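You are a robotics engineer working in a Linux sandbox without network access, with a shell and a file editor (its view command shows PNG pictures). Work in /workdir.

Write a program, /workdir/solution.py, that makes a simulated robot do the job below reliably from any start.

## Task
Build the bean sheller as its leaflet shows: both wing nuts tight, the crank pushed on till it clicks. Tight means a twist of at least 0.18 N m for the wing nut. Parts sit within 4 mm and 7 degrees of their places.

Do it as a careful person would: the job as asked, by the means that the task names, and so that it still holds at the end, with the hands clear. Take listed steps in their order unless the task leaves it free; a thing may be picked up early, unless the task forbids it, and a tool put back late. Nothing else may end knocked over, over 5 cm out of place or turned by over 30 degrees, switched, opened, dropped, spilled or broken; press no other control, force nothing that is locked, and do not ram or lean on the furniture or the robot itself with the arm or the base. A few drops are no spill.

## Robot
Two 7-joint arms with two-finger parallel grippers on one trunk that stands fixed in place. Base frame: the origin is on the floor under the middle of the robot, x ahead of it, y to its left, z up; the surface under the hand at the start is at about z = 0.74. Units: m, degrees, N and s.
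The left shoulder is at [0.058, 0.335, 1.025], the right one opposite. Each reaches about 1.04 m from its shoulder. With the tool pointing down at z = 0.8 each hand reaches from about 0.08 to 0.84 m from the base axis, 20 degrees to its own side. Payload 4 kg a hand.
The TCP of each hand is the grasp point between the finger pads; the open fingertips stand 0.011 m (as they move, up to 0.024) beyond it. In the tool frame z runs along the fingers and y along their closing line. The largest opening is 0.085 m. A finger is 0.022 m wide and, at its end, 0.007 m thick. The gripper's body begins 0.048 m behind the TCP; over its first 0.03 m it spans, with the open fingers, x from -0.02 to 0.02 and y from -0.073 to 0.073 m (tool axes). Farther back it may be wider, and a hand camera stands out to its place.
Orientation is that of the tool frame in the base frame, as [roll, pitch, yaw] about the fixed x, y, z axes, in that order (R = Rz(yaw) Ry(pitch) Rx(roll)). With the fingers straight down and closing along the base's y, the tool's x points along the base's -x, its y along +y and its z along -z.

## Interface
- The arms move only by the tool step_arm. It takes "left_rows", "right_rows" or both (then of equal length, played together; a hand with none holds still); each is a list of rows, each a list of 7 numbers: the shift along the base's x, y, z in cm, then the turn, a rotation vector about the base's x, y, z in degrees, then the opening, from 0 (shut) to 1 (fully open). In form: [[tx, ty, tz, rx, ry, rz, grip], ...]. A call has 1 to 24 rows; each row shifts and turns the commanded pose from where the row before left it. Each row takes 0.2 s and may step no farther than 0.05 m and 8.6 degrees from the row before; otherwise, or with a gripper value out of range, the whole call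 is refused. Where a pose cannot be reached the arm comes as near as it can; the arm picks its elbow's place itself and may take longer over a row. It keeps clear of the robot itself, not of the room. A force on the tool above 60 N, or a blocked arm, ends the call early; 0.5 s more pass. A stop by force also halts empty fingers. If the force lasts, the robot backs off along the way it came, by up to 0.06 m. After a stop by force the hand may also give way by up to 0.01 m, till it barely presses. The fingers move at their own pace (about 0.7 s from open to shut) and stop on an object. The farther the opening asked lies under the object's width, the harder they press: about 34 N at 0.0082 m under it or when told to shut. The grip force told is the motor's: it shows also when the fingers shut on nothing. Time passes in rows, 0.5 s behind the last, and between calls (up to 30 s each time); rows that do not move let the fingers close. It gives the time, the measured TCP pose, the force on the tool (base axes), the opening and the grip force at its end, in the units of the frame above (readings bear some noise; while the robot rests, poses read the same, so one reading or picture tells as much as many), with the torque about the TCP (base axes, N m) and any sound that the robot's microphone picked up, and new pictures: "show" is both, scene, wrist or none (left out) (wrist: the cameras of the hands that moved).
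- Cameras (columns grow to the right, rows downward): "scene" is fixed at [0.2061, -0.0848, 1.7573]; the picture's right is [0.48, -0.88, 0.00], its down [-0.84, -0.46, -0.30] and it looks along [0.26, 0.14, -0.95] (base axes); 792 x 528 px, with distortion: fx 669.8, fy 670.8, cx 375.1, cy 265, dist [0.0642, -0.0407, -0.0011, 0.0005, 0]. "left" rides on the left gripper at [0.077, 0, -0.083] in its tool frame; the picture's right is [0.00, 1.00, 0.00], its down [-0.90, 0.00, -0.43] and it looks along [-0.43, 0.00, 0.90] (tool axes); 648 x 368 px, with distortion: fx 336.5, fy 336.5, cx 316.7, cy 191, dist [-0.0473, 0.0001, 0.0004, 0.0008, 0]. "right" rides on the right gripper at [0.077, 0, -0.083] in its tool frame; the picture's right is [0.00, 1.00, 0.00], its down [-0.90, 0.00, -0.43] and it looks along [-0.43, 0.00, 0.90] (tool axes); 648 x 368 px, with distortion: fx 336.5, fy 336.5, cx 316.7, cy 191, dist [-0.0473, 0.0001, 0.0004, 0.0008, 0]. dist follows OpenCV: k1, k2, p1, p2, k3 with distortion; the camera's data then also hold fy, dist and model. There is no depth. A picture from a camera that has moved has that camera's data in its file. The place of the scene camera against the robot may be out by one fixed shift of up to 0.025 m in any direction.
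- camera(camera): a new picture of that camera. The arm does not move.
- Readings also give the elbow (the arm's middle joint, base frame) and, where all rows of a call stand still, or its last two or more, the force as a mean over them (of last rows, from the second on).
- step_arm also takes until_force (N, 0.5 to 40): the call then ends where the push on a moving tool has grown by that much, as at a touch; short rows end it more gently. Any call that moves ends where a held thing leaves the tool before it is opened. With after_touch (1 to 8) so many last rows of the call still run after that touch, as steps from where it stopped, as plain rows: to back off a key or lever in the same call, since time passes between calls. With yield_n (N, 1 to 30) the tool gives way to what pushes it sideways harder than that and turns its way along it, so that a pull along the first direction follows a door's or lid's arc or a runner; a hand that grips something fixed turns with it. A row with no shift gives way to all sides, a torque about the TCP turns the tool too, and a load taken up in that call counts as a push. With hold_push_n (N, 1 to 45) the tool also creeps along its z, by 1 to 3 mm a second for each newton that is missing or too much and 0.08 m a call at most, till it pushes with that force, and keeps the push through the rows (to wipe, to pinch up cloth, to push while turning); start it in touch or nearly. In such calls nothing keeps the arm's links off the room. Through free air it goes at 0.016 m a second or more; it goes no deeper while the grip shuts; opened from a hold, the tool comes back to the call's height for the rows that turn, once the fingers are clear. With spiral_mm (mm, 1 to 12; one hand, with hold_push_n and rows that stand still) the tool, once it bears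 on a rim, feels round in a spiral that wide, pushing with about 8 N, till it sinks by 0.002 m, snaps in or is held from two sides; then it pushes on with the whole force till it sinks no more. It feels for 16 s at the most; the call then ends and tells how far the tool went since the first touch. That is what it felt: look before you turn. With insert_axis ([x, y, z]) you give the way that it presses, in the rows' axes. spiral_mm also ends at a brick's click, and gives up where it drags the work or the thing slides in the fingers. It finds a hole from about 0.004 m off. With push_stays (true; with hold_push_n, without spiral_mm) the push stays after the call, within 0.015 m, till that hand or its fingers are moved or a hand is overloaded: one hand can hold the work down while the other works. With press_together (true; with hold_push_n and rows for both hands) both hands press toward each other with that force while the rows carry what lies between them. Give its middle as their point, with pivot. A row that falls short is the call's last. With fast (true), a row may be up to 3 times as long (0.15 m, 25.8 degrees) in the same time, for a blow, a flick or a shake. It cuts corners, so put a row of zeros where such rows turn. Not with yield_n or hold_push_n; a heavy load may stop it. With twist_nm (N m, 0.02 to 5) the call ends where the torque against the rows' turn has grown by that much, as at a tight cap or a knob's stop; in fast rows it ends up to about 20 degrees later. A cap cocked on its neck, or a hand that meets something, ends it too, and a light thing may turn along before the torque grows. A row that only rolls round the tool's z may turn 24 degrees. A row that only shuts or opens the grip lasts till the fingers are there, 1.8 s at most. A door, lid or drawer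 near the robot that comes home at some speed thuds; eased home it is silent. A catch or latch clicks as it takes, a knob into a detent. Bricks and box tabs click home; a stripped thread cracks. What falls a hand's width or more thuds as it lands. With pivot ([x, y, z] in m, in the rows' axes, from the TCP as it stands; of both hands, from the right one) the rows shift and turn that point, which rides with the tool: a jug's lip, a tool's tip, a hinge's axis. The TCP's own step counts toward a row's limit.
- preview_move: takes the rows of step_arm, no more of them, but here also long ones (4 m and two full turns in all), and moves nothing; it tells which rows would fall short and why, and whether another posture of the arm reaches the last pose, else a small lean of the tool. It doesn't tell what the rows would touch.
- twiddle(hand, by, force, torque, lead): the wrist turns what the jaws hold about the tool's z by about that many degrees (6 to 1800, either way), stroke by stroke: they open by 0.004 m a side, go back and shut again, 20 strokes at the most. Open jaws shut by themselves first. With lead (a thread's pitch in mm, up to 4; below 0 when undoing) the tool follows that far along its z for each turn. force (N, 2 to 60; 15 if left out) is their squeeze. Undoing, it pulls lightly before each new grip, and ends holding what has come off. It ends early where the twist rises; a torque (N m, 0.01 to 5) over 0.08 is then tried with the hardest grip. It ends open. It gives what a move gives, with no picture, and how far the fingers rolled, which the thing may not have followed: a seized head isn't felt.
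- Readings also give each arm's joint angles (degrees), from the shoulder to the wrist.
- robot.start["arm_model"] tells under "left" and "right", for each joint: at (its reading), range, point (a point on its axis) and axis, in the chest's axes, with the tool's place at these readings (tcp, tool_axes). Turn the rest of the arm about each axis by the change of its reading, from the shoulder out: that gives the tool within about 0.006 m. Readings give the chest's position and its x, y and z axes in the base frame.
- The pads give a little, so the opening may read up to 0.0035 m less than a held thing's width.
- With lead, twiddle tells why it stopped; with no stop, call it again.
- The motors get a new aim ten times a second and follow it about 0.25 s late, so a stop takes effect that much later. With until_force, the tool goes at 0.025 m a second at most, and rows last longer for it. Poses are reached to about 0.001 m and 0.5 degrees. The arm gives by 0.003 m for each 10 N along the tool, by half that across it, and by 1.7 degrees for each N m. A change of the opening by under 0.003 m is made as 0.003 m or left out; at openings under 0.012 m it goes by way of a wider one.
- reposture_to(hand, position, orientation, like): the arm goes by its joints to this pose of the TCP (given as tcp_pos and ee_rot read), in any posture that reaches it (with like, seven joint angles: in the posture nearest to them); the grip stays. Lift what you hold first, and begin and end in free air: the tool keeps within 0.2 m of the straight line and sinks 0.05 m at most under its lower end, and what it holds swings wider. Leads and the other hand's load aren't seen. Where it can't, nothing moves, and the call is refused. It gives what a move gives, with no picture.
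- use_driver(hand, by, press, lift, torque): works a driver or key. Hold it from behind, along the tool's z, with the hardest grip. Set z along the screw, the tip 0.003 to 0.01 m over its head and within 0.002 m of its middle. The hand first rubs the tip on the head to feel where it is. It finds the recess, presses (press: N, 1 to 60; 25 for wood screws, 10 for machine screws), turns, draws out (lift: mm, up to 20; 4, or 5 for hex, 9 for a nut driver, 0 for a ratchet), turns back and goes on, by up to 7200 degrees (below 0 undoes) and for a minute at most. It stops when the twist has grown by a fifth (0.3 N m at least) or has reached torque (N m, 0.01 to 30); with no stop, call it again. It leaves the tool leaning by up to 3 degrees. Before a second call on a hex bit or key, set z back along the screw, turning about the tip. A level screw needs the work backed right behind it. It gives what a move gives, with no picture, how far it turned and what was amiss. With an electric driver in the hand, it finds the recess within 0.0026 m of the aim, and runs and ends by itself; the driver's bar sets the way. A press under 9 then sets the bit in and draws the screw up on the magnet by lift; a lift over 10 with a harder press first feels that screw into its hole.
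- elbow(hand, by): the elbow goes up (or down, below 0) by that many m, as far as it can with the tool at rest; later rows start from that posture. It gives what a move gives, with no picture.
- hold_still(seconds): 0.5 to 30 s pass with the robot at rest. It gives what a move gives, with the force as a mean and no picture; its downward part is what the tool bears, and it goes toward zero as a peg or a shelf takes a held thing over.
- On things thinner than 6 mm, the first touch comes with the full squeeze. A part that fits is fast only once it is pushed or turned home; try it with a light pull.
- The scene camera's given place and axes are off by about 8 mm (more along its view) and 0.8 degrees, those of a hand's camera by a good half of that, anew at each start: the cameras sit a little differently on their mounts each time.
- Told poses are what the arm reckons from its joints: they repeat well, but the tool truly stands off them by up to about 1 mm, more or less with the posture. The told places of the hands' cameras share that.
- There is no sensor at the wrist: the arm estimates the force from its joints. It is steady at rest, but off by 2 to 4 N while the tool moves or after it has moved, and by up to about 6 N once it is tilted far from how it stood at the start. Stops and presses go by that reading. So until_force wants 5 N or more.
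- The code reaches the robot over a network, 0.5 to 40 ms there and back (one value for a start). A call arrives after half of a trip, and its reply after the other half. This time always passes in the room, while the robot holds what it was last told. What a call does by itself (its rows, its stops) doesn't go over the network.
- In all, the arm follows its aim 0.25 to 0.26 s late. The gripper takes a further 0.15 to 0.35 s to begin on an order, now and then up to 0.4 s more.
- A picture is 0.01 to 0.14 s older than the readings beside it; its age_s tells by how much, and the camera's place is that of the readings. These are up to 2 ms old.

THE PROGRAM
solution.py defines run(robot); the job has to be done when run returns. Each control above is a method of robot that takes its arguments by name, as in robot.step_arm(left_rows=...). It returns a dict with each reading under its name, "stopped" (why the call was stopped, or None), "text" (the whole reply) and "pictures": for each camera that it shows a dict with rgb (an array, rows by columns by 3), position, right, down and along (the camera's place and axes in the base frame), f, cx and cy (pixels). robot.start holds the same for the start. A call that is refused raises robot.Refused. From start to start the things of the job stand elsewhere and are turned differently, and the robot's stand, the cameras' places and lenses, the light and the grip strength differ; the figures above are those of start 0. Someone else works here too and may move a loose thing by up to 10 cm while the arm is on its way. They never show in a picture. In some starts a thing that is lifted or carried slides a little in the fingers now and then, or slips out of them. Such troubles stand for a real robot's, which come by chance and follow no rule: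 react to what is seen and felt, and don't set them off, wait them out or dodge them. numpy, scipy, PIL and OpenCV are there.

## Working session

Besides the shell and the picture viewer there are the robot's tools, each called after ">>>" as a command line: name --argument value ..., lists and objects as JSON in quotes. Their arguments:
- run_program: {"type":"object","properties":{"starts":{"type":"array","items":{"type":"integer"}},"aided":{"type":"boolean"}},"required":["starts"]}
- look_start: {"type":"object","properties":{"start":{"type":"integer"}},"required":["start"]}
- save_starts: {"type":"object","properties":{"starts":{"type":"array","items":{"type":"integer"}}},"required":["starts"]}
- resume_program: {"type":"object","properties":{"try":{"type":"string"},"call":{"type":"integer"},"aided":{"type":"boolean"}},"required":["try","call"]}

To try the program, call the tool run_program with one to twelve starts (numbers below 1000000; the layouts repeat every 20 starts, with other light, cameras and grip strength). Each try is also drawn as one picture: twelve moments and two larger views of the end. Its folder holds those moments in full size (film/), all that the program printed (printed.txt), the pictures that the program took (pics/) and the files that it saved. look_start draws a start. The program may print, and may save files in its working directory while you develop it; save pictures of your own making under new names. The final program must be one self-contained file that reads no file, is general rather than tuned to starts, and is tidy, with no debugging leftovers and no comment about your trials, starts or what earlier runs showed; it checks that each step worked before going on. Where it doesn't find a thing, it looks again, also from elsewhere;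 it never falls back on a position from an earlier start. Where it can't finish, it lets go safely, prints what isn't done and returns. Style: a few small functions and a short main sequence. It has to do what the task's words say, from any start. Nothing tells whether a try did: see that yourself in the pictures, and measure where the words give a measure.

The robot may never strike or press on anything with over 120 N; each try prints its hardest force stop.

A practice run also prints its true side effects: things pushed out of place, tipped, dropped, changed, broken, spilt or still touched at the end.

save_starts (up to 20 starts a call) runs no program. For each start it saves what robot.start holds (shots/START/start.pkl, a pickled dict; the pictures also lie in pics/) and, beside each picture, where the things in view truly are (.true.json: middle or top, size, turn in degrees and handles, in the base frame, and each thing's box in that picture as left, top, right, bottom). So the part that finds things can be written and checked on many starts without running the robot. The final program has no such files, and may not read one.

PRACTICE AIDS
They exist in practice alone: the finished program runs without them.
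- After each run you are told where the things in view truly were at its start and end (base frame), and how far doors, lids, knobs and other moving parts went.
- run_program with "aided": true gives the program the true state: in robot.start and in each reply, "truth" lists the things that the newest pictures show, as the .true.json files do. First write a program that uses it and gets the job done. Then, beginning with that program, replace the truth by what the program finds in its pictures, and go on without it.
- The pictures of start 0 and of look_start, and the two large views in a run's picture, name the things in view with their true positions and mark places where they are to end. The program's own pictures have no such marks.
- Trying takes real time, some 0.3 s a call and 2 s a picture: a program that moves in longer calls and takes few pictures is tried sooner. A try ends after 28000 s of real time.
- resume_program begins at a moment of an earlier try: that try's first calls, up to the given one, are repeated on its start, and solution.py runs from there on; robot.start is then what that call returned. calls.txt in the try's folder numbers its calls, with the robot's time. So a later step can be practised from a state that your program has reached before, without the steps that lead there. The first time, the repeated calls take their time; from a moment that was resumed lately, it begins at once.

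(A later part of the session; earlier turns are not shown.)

```bash
cd /workdir/dev; ls; ls src; wc -l src/*
```

```text
build.py
c1.py
c2.py
c3.py
c4.py
c5.py
c6.py
c7.py
cal.pkl
cal0.pkl
cal1.pkl
cal2.pkl
cam.py
d1.py
d2.py
d3.py
d4.py
d5.py
d6.py
data.py
dims.py
dry.py
dry.txt
e1.py
e10.py
e11.py
e2.py
e3.py
e4.py
e5.py
e6.py
e7.py
e8.py
e9.py
ed.py
f1.py
f2.py
f3.py
f4.py
f5.py
f6.py
fd.py
found__start6.pkl
found_start20.pkl
found_start21.pkl
found_start22.pkl
found_start23.pkl
found_start24.pkl
found_start25.pkl
found_start27.pkl
found_start28.pkl
found_start29.pkl
found_start30.pkl
found_start31.pkl
found_start32.pkl
found_start33.pkl
found_start34.pkl
found_start35.pkl
found_start36.pkl
found_start37.pkl
found_start38.pkl
found_start39.pkl
g1.py
g2.py
g3.py
g4.py
harness.py
i1.py
k1.py
k2.py
k3.py
k4.py
k5.py
k6.py
leaf.pkl
lib0.py
mont.py
n1.py
n2.py
n3.py
n4.py
n5.py
off.py
p1.py
pf.py
q1.py
r1.py
regen.txt
rep.py
s1.py
shots.py
src
src_c6
t1.py
tools.py
v1.py
v2.py
zoom.py
10_geom.py
20_models.py
30_view.py
35_find.py
40_kin.py
50_arm.py
60_bench.py
70_plan.py
80_steps.py
  193 src/10_geom.py
  150 src/20_models.py
  239 src/30_view.py
  144 src/35_find.py
   82 src/40_kin.py
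  239 src/50_arm.py
  186 src/60_bench.py
  212 src/70_plan.py
  415 src/80_steps.py
 1860 total
```

```bash
cd /workdir/dev; cat build.py; cat e11.py; cat harness.py
```

```text
import sys,glob,re
t=''.join(open(f).read() for f in sorted(glob.glob('/workdir/dev/src/*.py')))
if sys.argv[1]=='final': t=''.join(l for l in t.splitlines(True) if not l.rstrip().endswith('# dev'))
else: t+=open('/workdir/dev/harness.py').read()+open(f'/workdir/dev/{sys.argv[1]}').read()
compile(t,'s','exec');open('/workdir/solution.py','w').write(t);print(len(t.splitlines()),'lines')
def run(robot):
    b,S=begin(robot)
    try:
        for i,seat in enumerate(S):
            if seat.part and not (seat.kind is NUT and seat.part.T[2,3]>129): continue
            fill(b,seat);b.arms[0].grip(b.arms[0].opening);save(b,S,f'{i} {seat.kind.name}')
        print('DONE')
    except Snag as e: print('snag',e);note('FATAL',e)
    stand_clear(b)
    print('cpu',time.process_time(),'sim',SPY.t,'calls',SPY.n)


# ================= dev harness
import pickle, time, json, os, sys, glob, traceback
np.set_printoptions(precision=2,suppress=True,linewidth=200)
SPY=None
def show(T): return np.r_[T[:3,3],np.degrees(rotvec(T[:3,:3]))].round(2)
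def note(*a):
    with open('log.txt','a') as f:
        print(f'[{SPY.n} {SPY.t:.0f}s]',*[round(float(x),2) if isinstance(x,(float,np.floating)) else x for x in a],file=f)
def wrong(part,T,tool=None):
    L=SPY.truth
    if isinstance(L,dict): L=L.get('things') or [t for l in L.values() for t in l]
    L=[t for t in L or [] if part.kind.name in t['name']]
    if not L: return ''
    o=inv(SPY.bench.arms[0].chain.frame)[:3,3];o=np.array([round((o[0]-3)/50)*50+3,round((o[1]-40)/50)*50+40,766])
    c=apply(T,part.kind.shape.centre);t=min(L,key=lambda t:np.linalg.norm(np.array(t['centre'])*1000-o-c));e=np.array(t['centre'])*1000-o-c
    return f"TRUE {(e if tool is None else e@tool[:3,:3]).round(1)} tilt {t.get('tilt')} vs {np.degrees(np.arccos(min(1,abs(T[2,2])))):.0f}"
class Spy:
    def __init__(s,robot):
        global SPY
        s._r=robot;s.n=0;s.start=robot.start;s.Refused=robot.Refused;s.t=robot.start['time_s'];s.bench=None;s.truth=None;SPY=s
    def __getattr__(s,k):
        f=getattr(s._r,k)
        def g(**kw):
            s.n+=1
            r=f(**kw);s.t=r.get('time_s',s.t)
            if k=='camera': s.truth=r.get('truth')
            h=kw.get('hand') or kw.get('camera') or ('left' if 'left_rows' in kw else 'right')
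            ls=[l for l in r['text'].split('\n') if not l.startswith(('left_','right_','time_s','chest','truth'))]
            with open('texts.txt','a') as o: print(s.n,k,h,{a:b for a,b in kw.items() if 'rows' not in a and a not in('hand','camera','like','position','orientation','insert_axis')},'|',' / '.join(ls)[:500],*[r.get(f'{h}_{x}') for x in('tcp_pos','ft_force','wrist_torque','gripper_width','grip_force')],file=o)
            if k=='camera' and s.bench:
                a=next(a for a in s.bench.arms if a.name==kw['camera'])
                with open('shots.pkl','ab') as o: pickle.dump(dict(n=s.n,arm=a.name,tool=a.tool,mount=a.mount.copy(),width=a.width,load=a.load and a.load.kind.name,hold=a.hold,parts=[(p.kind.name,p.T) for p in s.bench.parts if p is not a.load]),o)
            return r
        return g
def save(b,S,tag):
    st=dict(t=SPY.t,n=SPY.n,tag=tag,pos=[b.reading['left_tcp_pos'],b.reading['right_tcp_pos']],leaf=b.leaflet,
        arms=[(a.chain.frame,a.mount,a.opening,a.load and b.parts.index(a.load),a.hold) for a in b.arms],
        parts=[(p.kind.name,p.T,p.seat and S.index(p.seat)+1) for p in b.parts],model={k:SPY.start[k] for k in ('arm_model','chest position')})
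    pickle.dump(st,open(f'state_{SPY.n:04d}.pkl','wb'));note('== saved',tag)
def restore(robot,S):
    for f in sorted(glob.glob('/workdir/runs/*/state_*.pkl'))[::-1]:
        st=pickle.load(open(f,'rb'))
        if abs(st['t']-robot.start['time_s'])<1 and np.allclose(st['pos'],[robot.start['left_tcp_pos'],robot.start['right_tcp_pos']],atol=1e-3): break
    else: raise Exception('no state')
    robot.start=dict(robot.start,**st['model']);robot.n=st['n'];b=Bench(robot);K={k.name:k for k in KIT};b.leaflet=st['leaf']
    for name,T,i in st['parts']:
        p=Part(K[name],T);b.parts.append(p)
        if i: p.seat=S[i-1];S[i-1].part=p
    for a,(fr,m,o,l,h) in zip(b.arms,st['arms']):
        a.chain.frame,a.mount,a.opening,a.hold=fr,m,o,h;a.load=None if l is None else b.parts[l]
    note('restored',f);return b
def begin(robot):
    robot=Spy(robot);S=seats()
    if robot.t>0: b=robot.bench=restore(robot,S)
    else:
        b=robot.bench=Bench(robot);b.survey();b.arms[0].grip(b.arms[0].opening);save(b,S,'survey')
    return b,S
```

```bash
cd /workdir/dev; cat src/10_geom.py src/20_models.py
```

```text
"""Builds the bean sheller. Lengths are in mm, angles in degrees, poses are 4 x 4 matrices in the bench's frame."""
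import itertools
import re
from collections import Counter, namedtuple
from contextlib import suppress
from functools import cache, cached_property

import cv2
import numpy as np
from scipy.spatial.transform import Rotation

X, Y, Z = np.eye(3)


# ---------------------------------------------------------------- poses and solids

def unit(v):
    return v / np.maximum(np.linalg.norm(v, axis=-1, keepdims=True), 1e-12)


def turn(axis, degrees):
    return cv2.Rodrigues(unit(np.asarray(axis, float)) * np.radians(degrees))[0]


def rotvec(R):
    return Rotation.from_matrix(R).as_rotvec()


def pose(p=(0, 0, 0), R=np.eye(3)):
    T = np.eye(4)
    T[:3, :3], T[:3, 3] = R, p
    return T


def inv(T):
    return pose(-T[:3, :3].T @ T[:3, 3], T[:3, :3].T)


def apply(T, points):
    return np.asarray(points, float) @ T[:3, :3].T + T[:3, 3]


def shifted(T, by):
    return pose(T[:3, 3] + by, T[:3, :3])


def backed(T, by):
    """The tool pose T drawn back along its fingers."""
    return shifted(T, -by * T[:3, 2])


def twisted(T, twist):
    """T shifted by twist[:3] and turned about its own origin by the rotation vector twist[3:]."""
    return pose(T[:3, 3] + twist[:3], cv2.Rodrigues(np.asarray(twist[3:], float))[0] @ T[:3, :3])


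def offset(A, B):
    """The twist that takes pose A to pose B."""
    return np.r_[B[:3, 3] - A[:3, 3], rotvec(B[:3, :3] @ A[:3, :3].T)]


def apart(A, B):
    twist = offset(A, B)
    return np.linalg.norm(twist[:3]), np.degrees(np.linalg.norm(twist[3:]))


class Prism:
    """A convex outline drawn out along one of the axes 0, 1, 2; the outline uses the two other axes in their order."""

    def __init__(self, outline, axis, low, high):
        outline = np.array(outline, float)
        self.n = n = len(outline)
        self.corners = np.concatenate([np.insert(outline, axis, level, axis=1) for level in (low, high)])
        along = np.eye(3)[axis]
        sides = unit(np.cross(np.roll(self.corners[:n], -1, 0) - self.corners[:n], along))
        sides *= np.sign(np.sum(sides * (self.corners[:n] - self.corners.mean(0)), 1))[:, None]
        self.normals = np.r_[sides, [-along, along]]
        self.levels = (self.corners @ self.normals.T).max(0)

    def edges(self):
        """Each edge's ends, the normals of its two faces, and whether it only stands for a smooth surface."""
        n, c, m = self.n, self.corners, self.normals
        for i in range(n):
            j = (i + 1) % n
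            yield c[i], c[j], m[i], m[n], False
            yield c[n + i], c[n + j], m[i], m[n + 1], False
            yield c[i], c[n + i], m[i - 1 if i else n - 1], m[i], m[i - 1 if i else n - 1] @ m[i] > 0.9


def box(x0, x1, y0, y1, z0, z1):
    (x0, x1), (y0, y1), (z0, z1) = sorted((x0, x1)), sorted((y0, y1)), sorted((z0, z1))
    return Prism([(x0, y0), (x1, y0), (x1, y1), (x0, y1)], 2, z0, z1)


def circle(radius, centre=(0, 0), n=20):
    angles = np.arange(n) * 2 * np.pi / n
    return np.c_[np.cos(angles), np.sin(angles)] * radius * 1.006 + centre


def rod(radius, axis, low, high, centre=(0, 0)):
    return Prism(circle(radius, centre), axis, min(low, high), max(low, high))


def fence(x, y, wall, z0, z1, at=(0, 0)):
    """Four walls round an opening of half sizes x and y."""
    u, v = at
    return [piece for s in (-1, 1) for piece in (box(u + s * x, u + s * (x + wall), v - y - wall, v + y + wall, z0, z1),
                                                  box(u - x, u + x, v + s * y, v + s * (y + wall), z0, z1))]


def hole(radius, axis, level, facing, centre=(0, 0)):
    """The rim of a bore in a face, as edges that are only drawn."""
    rim = np.insert(circle(radius, centre), axis, level, axis=1)
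    return [(a, b, np.eye(3)[axis] * facing, np.eye(3)[axis] * facing, False) for a, b in zip(rim, np.roll(rim, -1, 0))]


class Shape:
    """A union of prisms, with points sampled along its true edges."""

    def __init__(self, pieces, marks=(), spacing=1.5):
        self.pieces, self.marks, self.spacing = pieces, marks, spacing
        self.normals = np.concatenate([p.normals for p in pieces]).astype(np.float32)
        self.levels = np.concatenate([p.levels for p in pieces]).astype(np.float32)
        self.first = np.cumsum([0] + [len(p.levels) for p in pieces[:-1]])
        self.corners = np.concatenate([p.corners for p in pieces])
        self.starts = np.cumsum([len(p.corners) for p in pieces[:-1]], dtype=int)
        self.low, self.high = self.corners.min(0), self.corners.max(0)
        self.centre, self.half = (self.low + self.high) / 2, (self.high - self.low) / 2
        self.radius = np.linalg.norm(self.corners - self.centre, axis=1).max()

    def distance(self, points):
        """A lower bound of each point's distance from the surface; below 0 inside."""
        heights = self.normals @ points.T.astype(np.float32) - self.levels[:, None]
        return np.min([h.max(0) for h in np.split(heights, self.first[1:])], axis=0)

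    def hides(self, points, eye):
        """Which points this shape hides from the eye."""
        points = points.astype(np.float32)
        slack = (self.levels - np.float32(0.12))[:, None] - self.normals @ points.T
        rate = self.normals @ (eye.astype(np.float32) - points).T
        t = slack / np.where(np.abs(rate) < 1e-6, np.float32(1e-6), rate)
        enter, leave = np.where(rate <= -1e-6, t, 0), np.where(rate <= -1e-6, 1, t)
        pieces = zip(np.split(enter, self.first[1:]), np.split(leave, self.first[1:]))
        return np.any([a.max(0) < b.min(0) for a, b in pieces], axis=0)

    def _sampled(self, edges):
        rows = []
        for a, b, m1, m2, smooth in edges:
            count = max(1, round(np.linalg.norm(b - a) / self.spacing))
            rows += [np.r_[a + (b - a) * (i + 0.5) / count, unit(b - a), m1, m2, smooth] for i in range(count)]
        return np.array(rows).reshape(-1, 13)

    @cached_property
    def lines(self):
        """Rows of point, tangent, both face normals and a smoothness flag; seams and buried edges are left out."""
        rows = self._sampled(edge for piece in self.pieces for edge in piece.edges())
        u = rows[:, 6:9]
        v = np.cross(rows[:, 3:6], u)
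        angles = np.radians(np.arange(22.5, 360, 45))
        inside = sum(self.distance(rows[:, :3] + 0.2 * (u * np.cos(a) + v * np.sin(a))) < 0 for a in angles)
        keep = np.where(rows[:, 12] > 0, inside <= 5, (inside != 4) & (inside < 8))
        return np.r_[rows[keep], self._sampled(self.marks)]

    @cached_property
    def probes(self):
        """Points along all edges, close enough together to notice a collision."""
        ends = [(a, b) for piece in self.pieces for a, b, *_ in piece.edges()]
        return np.concatenate([np.linspace(a, b, 1 + int(np.linalg.norm(b - a) / (2.5 * self.spacing)), endpoint=False)
                               for a, b in ends] + [self.corners])

    def nearest(self, points, limit):
        """The least distance of the points from the shape, up to the limit."""
        points = points[np.all((points > self.low - limit) & (points < self.high + limit), axis=1)]
        return min(limit, self.distance(points).min()) if len(points) else limit


def bounds(solids):
    """The middles and the half sizes of upright boxes round a list of (shape, pose)."""
    poses, centres, halves = map(np.array, zip(*[(T, shape.centre, shape.half) for shape, T in solids]))
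    return np.einsum("nij,nj->ni", poses[:, :3, :3], centres) + poses[:, :3, 3], np.einsum("nij,nj->ni", np.abs(poses[:, :3, :3]), halves)


def clearance(movers, solids, limit):
    """The least gap between two lists of (shape, pose), up to the limit."""
    (p, a), (q, b) = bounds(movers), bounds(solids)
    for i, j in np.argwhere(np.all(np.abs(p[:, None] - q) < a[:, None] + b + limit, axis=2)):
        (mover, Ta), (solid, Tb) = movers[i], solids[j]
        if limit > 0:
            T = inv(Tb) @ Ta
            limit = solid.nearest(apply(T, mover.probes), limit)
        if limit > 0:
            limit = mover.nearest(apply(inv(T), solid.probes), limit)
    return limit


# ---------------------------------------------------------------- the bench, the hand and the parts
# The bench's frame has its origin on top of the sheller's base, midway between the side frames.

BOTH = (-1, 1)
FIRST_GUESS = (530, 0, 766)
TABLE, MAT = -26, -14
MAT_X, MAT_Y = (-214, 123), (-403, 432.5)
STUDS = [(20, 62), (-20, -62)]
STUD_TOP, THREAD_TOP, PLATE_TOP = 139.5, 132.5, 126


def rounded(u0, u1, v0, v1, radius):
    corners = [(u1 - radius, v1 - radius), (u0 + radius, v1 - radius), (u0 + radius, v0 + radius), (u1 - radius, v0 + radius)]
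    return [(u + radius * np.cos(a), v + radius * np.sin(a))
            for k, (u, v) in enumerate(corners) for a in np.radians(90 * k + np.arange(11.25, 90, 22.5))]


BASE = Shape([Prism(rounded(-74.3, 101, MAT, 0, 2), 1, -82.7, 122.9), Prism(rounded(-83.9, 124.1, MAT, 0, 2), 0, -73.1, 99.8),
              *(rod(2.7, 2, 0, STUD_TOP, at) for at in STUDS), *(rod(2.5, 2, 0, 12.7, (-x, y)) for x, y in STUDS),
              *fence(22.7, 11, 3.8, 0, 11.7, (0, 103.8)), *fence(28, 46, 3.8, 0, 5.6, (66, 0)),
              *fence(7.7, 7.7, 3.9, 0, 17.7, (-51.9, 0))], spacing=2.5)
BOARD = Shape([box(-254, 530, -700, 700, TABLE - 40, TABLE), box(*MAT_X, *MAT_Y, TABLE, MAT)], spacing=4)
STANDS = Shape([*(box(x + s * 4.7, x + s * 10.3, y - 4, y + 4, MAT, 8) for x in (-25, -95) for y in (233, 357) for s in BOTH),
                *(box(-200, -140, y - 4, y + 4, MAT, -6) for y in (255, 335)),
                *fence(22.7, 10.7, 4, MAT, -5, (70, 317)), *fence(7.6, 7.6, 4, MAT, 3, (70, 395))])
ROOM = Shape([box(-900, 600, -900, -700, -700, 1200), box(-900, 130, -700, -630, 390, 430),
              box(530, 700, -900, 900, -700, 1200), box(460, 530, -500, 900, 390, 430)], spacing=40)
SHEET = Shape([Prism([(0, 0), (1, 0), (140.5, 262), (139.5, 262)], 1, -210, 210), box(1, 185, -210, 210, 0, 1)], spacing=6)
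EASEL = Shape([Prism([(0, 0), (185, 0), (185, 5), (143, 263), (139, 263)], 1, -210, 210)], spacing=4)
HALO = Shape([box(-120, 120, -120, 120, -150, 0)], spacing=40)
SHELLER = Shape([box(-32, 32, -100, 116, 0, 146), box(-85, 101, -85, 125, MAT, 70)])
UNSEEN = Shape([box(-250, 260, -480, 480, TABLE, STUD_TOP)], spacing=100)

DOWN = np.diag([-1.0, 1, -1])
WIDEST = 85
CAMERA = pose((77, 0, -83), turn(Y, -25.52) @ np.array([Y, -X, Z]).T)
HAND = Shape([Prism([(-25, -48), (25, -48), (43, -80), (43, -102), (-43, -102), (-43, -80)], 0, -20, 20), rod(39, 2, -215, -98),
              Prism([(87, -81), (98, -105), (75, -116), (63, -92)], 1, -13, 13), box(35, 70, -7, 7, -126, -102),
              box(-56, -31, -17, 17, -121, -82), box(35, 79, -47, 47, -170, -134)], spacing=2.5)


def tip_reach(opening):
    """How far the fingertips stand beyond the TCP."""
    return np.sqrt(57.15 ** 2 - (37.6 - (WIDEST - opening) / 2) ** 2) - 32.3


@cache
def pads(opening):
    tip = tip_reach(opening)
    outline = [(-10.85, tip - 37.2), (10.85, tip - 37.2), (10.85, tip - 3), (7.85, tip), (-7.85, tip), (-10.85, tip - 3)]
    return Shape([Prism(outline, 1, *sorted((s * opening / 2, s * (opening / 2 + 6.7)))) for s in BOTH], spacing=1)


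OPEN_PADS = [Shape([pad], [(*(np.array([10.85, s * 43.95, z]) for z in (-26, 8)), X, X, False)], 1) for pad, s in zip(pads(WIDEST).pieces, BOTH)]


@cache
def fingers(opening):
    tip, y = tip_reach(opening), opening / 2
    links = [(y + 1, tip - 38), (y + 14, tip - 38), (y + 33, tip - 45), (63 + y / 4, -68), (63 + y / 4, -92), (7, -82)]
    return Shape([*pads(opening).pieces, *(box(-7.5, 7.5, s * (y + 7), s * (y + 13.5), tip - 40, tip - 6) for s in BOTH),
                  *(Prism([(s * u, v) for u, v in links], 0, -18, 18) for s in BOTH)], spacing=1.2)


def bearing(height, groove_below, groove_above, *more):
    return Shape([box(-4.5, 4.5, -12, 12, groove_below, height - groove_above), *more,
                  *(box(s * 4.5, s * 10.1, -12, 12, 0, height) for s in BOTH),
                  *(box(s * 10.1, s * 13.9, t * 8.8, t * 12, 0, height) for s in BOTH for t in BOTH)], spacing=1.2)


def roller(shaft_end):
    return Shape([rod(15, 1, -32, 32), rod(4, 1, shaft_end, 102), rod(16.2, 1, 92, 100),
                  *(rod(6.8, 1, s * 45.5, s * 49) for s in BOTH)], spacing=2)


def bores(radius, height, centres):
    return [edge for at in centres for edge in hole(radius, 2, 0, -1, at) + hole(radius, 2, height, 1, at)]


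def half_turns(*axes):
    turns = [pose()]
    for axis, centre in axes:
        turns += [pose(centre) @ pose(R=turn(axis, 180)) @ pose(-np.array(centre)) @ T for T in turns]
    return turns


class Kind:
    """A sort of part.

    tint, tinted: its colour and the pieces that have it.   rests: which way may be up when it lies loose.
    grips: (point, closing axis, width, cost).   flips, round_about: the turns that leave it as it is.
    perch: how high above the mat its stand holds it.   fall: how far above its seat it may be let go.
    squashed: its shape between the fingers, if it is soft.
    """

    def __init__(self, name, shape, tint, rests, grips, flips=(pose(),), round_about=None, tinted=slice(None), perch=0, fall=0,
                 squashed=None):
        self.held = squashed or shape
        self.name, self.shape, self.tint, self.rests, self.grips = name, shape, tint, unit(np.array(rests, float)), grips
        self.flips, self.round_about, self.patch, self.perch, self.fall = flips, round_about, Shape(shape.pieces[tinted]), perch, fall
        rolls = [pose()] if round_about is None else [pose(R=turn(round_about, a)) for a in range(0, 360, 30)]
        self.alike = [flip @ roll for flip in flips for roll in rolls]

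    def period(self, up):
        """The least turn about this direction that leaves the part as it is."""
        return 360 / sum(T[:3, :3] @ up @ up > 0.99 for T in self.alike)


HALF_TURN = half_turns((Z, (0, 0, 0)))
FRAME = Kind("side frame",
             Shape([*(box(s * 11, s * 30, -8, 8, *z) for z in ((117, 118), (0, 117)) for s in BOTH), box(-11, 11, -8, 8, 0, 40)],
                   bores(3.6, 118, [(-20, 0), (20, 0)]), 2), "steel", [Z],
             [((0, 0, 100), X, 60, 0), ((0, 0, 60), X, 60, 2), ((20, 0, 90), Y, 16, 6), ((15, 0, 25), Y, 16, 6)], HALF_TURN, tinted=slice(2))
BRASS = Kind("brass bearing", bearing(16, 0, 4), "yellow", [Z, -Z, X, Y],
             [((0, 0, 10), Y, 24, 0), ((0, 0, 8), X, 28, 6), ((0, 0, 8), Z, 16, 6), ((0, 0, 16), Y, 24, 9), ((0, 0, 16), X, 28, 10)],
             HALF_TURN, fall=36)
WHITE = Kind("white bearing", bearing(31, 4, 4), "white", [Z, X, Y],
             [((0, 0, 27), Y, 24, 0), ((0, 0, 18), Y, 24, 1), ((0, 0, 15.5), X, 28, 6), ((0, 0, 15.5), Z, 31, 6)],
             half_turns((Z, (0, 0, 0)), (X, (0, 0, 15.5))), fall=24)
BLACK = Kind("black bearing", bearing(13, 4, 0, rod(2.7, 2, 13, 24)), "black", [Z, X, Y, X - Z, 1.2 * Y - Z],
             [((0, 0, 11), Y, 24, 0), ((0, 0, 7), X, 28, 6), *(((0, 0, 24), turn(Z, a) @ X, 5.4, 9) for a in range(0, 180, 45))],
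             HALF_TURN, fall=15)
BUFFER = Kind("red buffer", Shape([rod(8.2, 2, 0, 16)], bores(3.5, 16, [(0, 0)]), 1.2), "red", [Z, X],
              [((0, 0, 16), X, 16, 0), ((0, 0, 8), X, 16, 1)], half_turns((X, (0, 0, 8))), Z, fall=6,
              squashed=Shape([Prism(circle(1) * (6.9, 7.9), 2, 0, 16)], bores(3.4, 16, [(0, 0)]), 1.2))
BLACK_ROLLER = Kind("black roller", roller(-78), "black", [Z], [((0, 6, 0), X, 30, 0)], round_about=Y, tinted=slice(1), perch=4)
WHITE_ROLLER = Kind("white roller", roller(-100), "white", [Z], [((0, 6, 0), X, 30, 0)], round_about=Y, tinted=slice(1), perch=4)
PAN = Kind("pod pan", Shape([box(-23.6, 23.6, -41.6, 41.6, 0, 1), *(box(s * 25.8, s * 27, -41, 41, 2, 26) for s in BOTH),
                             *(box(-23, 23, s * 43.8, s * 45, 2, 26) for s in BOTH)], spacing=2), "steel", [Z],
           [((0, 0, 14), X, 54, 0), ((25.5, 0, 14), X, 3, 1), ((0, 43.5, 14), Y, 3, 3)], HALF_TURN)
CHUTE = Kind("feed chute", Shape([box(-25, 33.5, -28, 28, 53, 55.5), box(-25, -22.5, -25.5, 25.5, 55.5, 62),
                                  *(box(-25, 33.5, s * 25.5, s * 28, 55.5, 69) for s in BOTH), box(-7, 7, -7, 7, 0, 53)], spacing=2),
             "yellow", [Z, *(axis * s + 0.4 * Z for axis in (X, Y) for s in BOTH)],
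             [((0, 0, 62), Y, 56, 0), ((-10, 0, 62), Y, 56, 1), ((0, 0, 28), X, 14, 6), ((0, 0, 28), Y, 14, 6)], tinted=slice(4))
PLATE = Kind("top plate", Shape([box(-28, 28, -74, 74, 0, 8)], bores(3.75, 8, STUDS), 2), "green", [Z], [((0, 0, 6), X, 56, 0)], HALF_TURN,
             perch=9)
WING = [(6, 1), (16.8, 7.2), (17.6, 19.2), (11, 19.2), (6, 9.2)]
NUT = Kind("wing nut", Shape([rod(7.4, 2, 0, 9.6), *(Prism(np.multiply(WING, (s, 1)), 1, -1.6, 1.6) for s in BOTH)], bores(3.4, 9.6, [(0, 0)]), 1),
           "steel", [Y, Y - 0.3 * X, Y + 0.3 * X, Y - 0.6 * Z, Z],
           [((0, 0, 15), X, 35.3, 0), ((0, 0, 9.4), Z, 19, 8)], HALF_TURN, fall=3)
GUARD = Kind("gear guard", Shape([box(-21.7, 21.7, -9.8, 9.8, 0, 12), box(-21.7, 21.7, 6.7, 9.8, 12, 110.8),
                                  box(-21.7, 21.7, -15.8, 6.7, 108.7, 110.8),
                                  *(box(s * 19.6, s * 21.7, -15.8, 6.7, 40.3, 108.7) for s in BOTH)], spacing=2),
             "red", [Z, X, -X, Y, -Y], [((0, -2, 98), X, 44, 0), *(((s * 14, -3, 103), Y, 26, 6) for s in BOTH)])
CRANK = Kind("crank", Shape([rod(9.7, 1, -21.8, 0), box(-54.5, 0, -21.6, -15.8, -6.3, 6.3), rod(9.9, 1, -58.5, -21.6, (-50, 0))],
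                            hole(4.5, 1, 0, 1)), "green", [Z, -Z], [], tinted=slice(2))
KIT = [PLATE, GUARD, CHUTE, CRANK, WHITE_ROLLER, BLACK_ROLLER, PAN, FRAME, FRAME, BUFFER, BUFFER, BRASS, BRASS, BLACK, BLACK, WHITE, WHITE, NUT, NUT]
LEAFLET = Kind("leaflet", SHEET, "steel", [Z], [])
```

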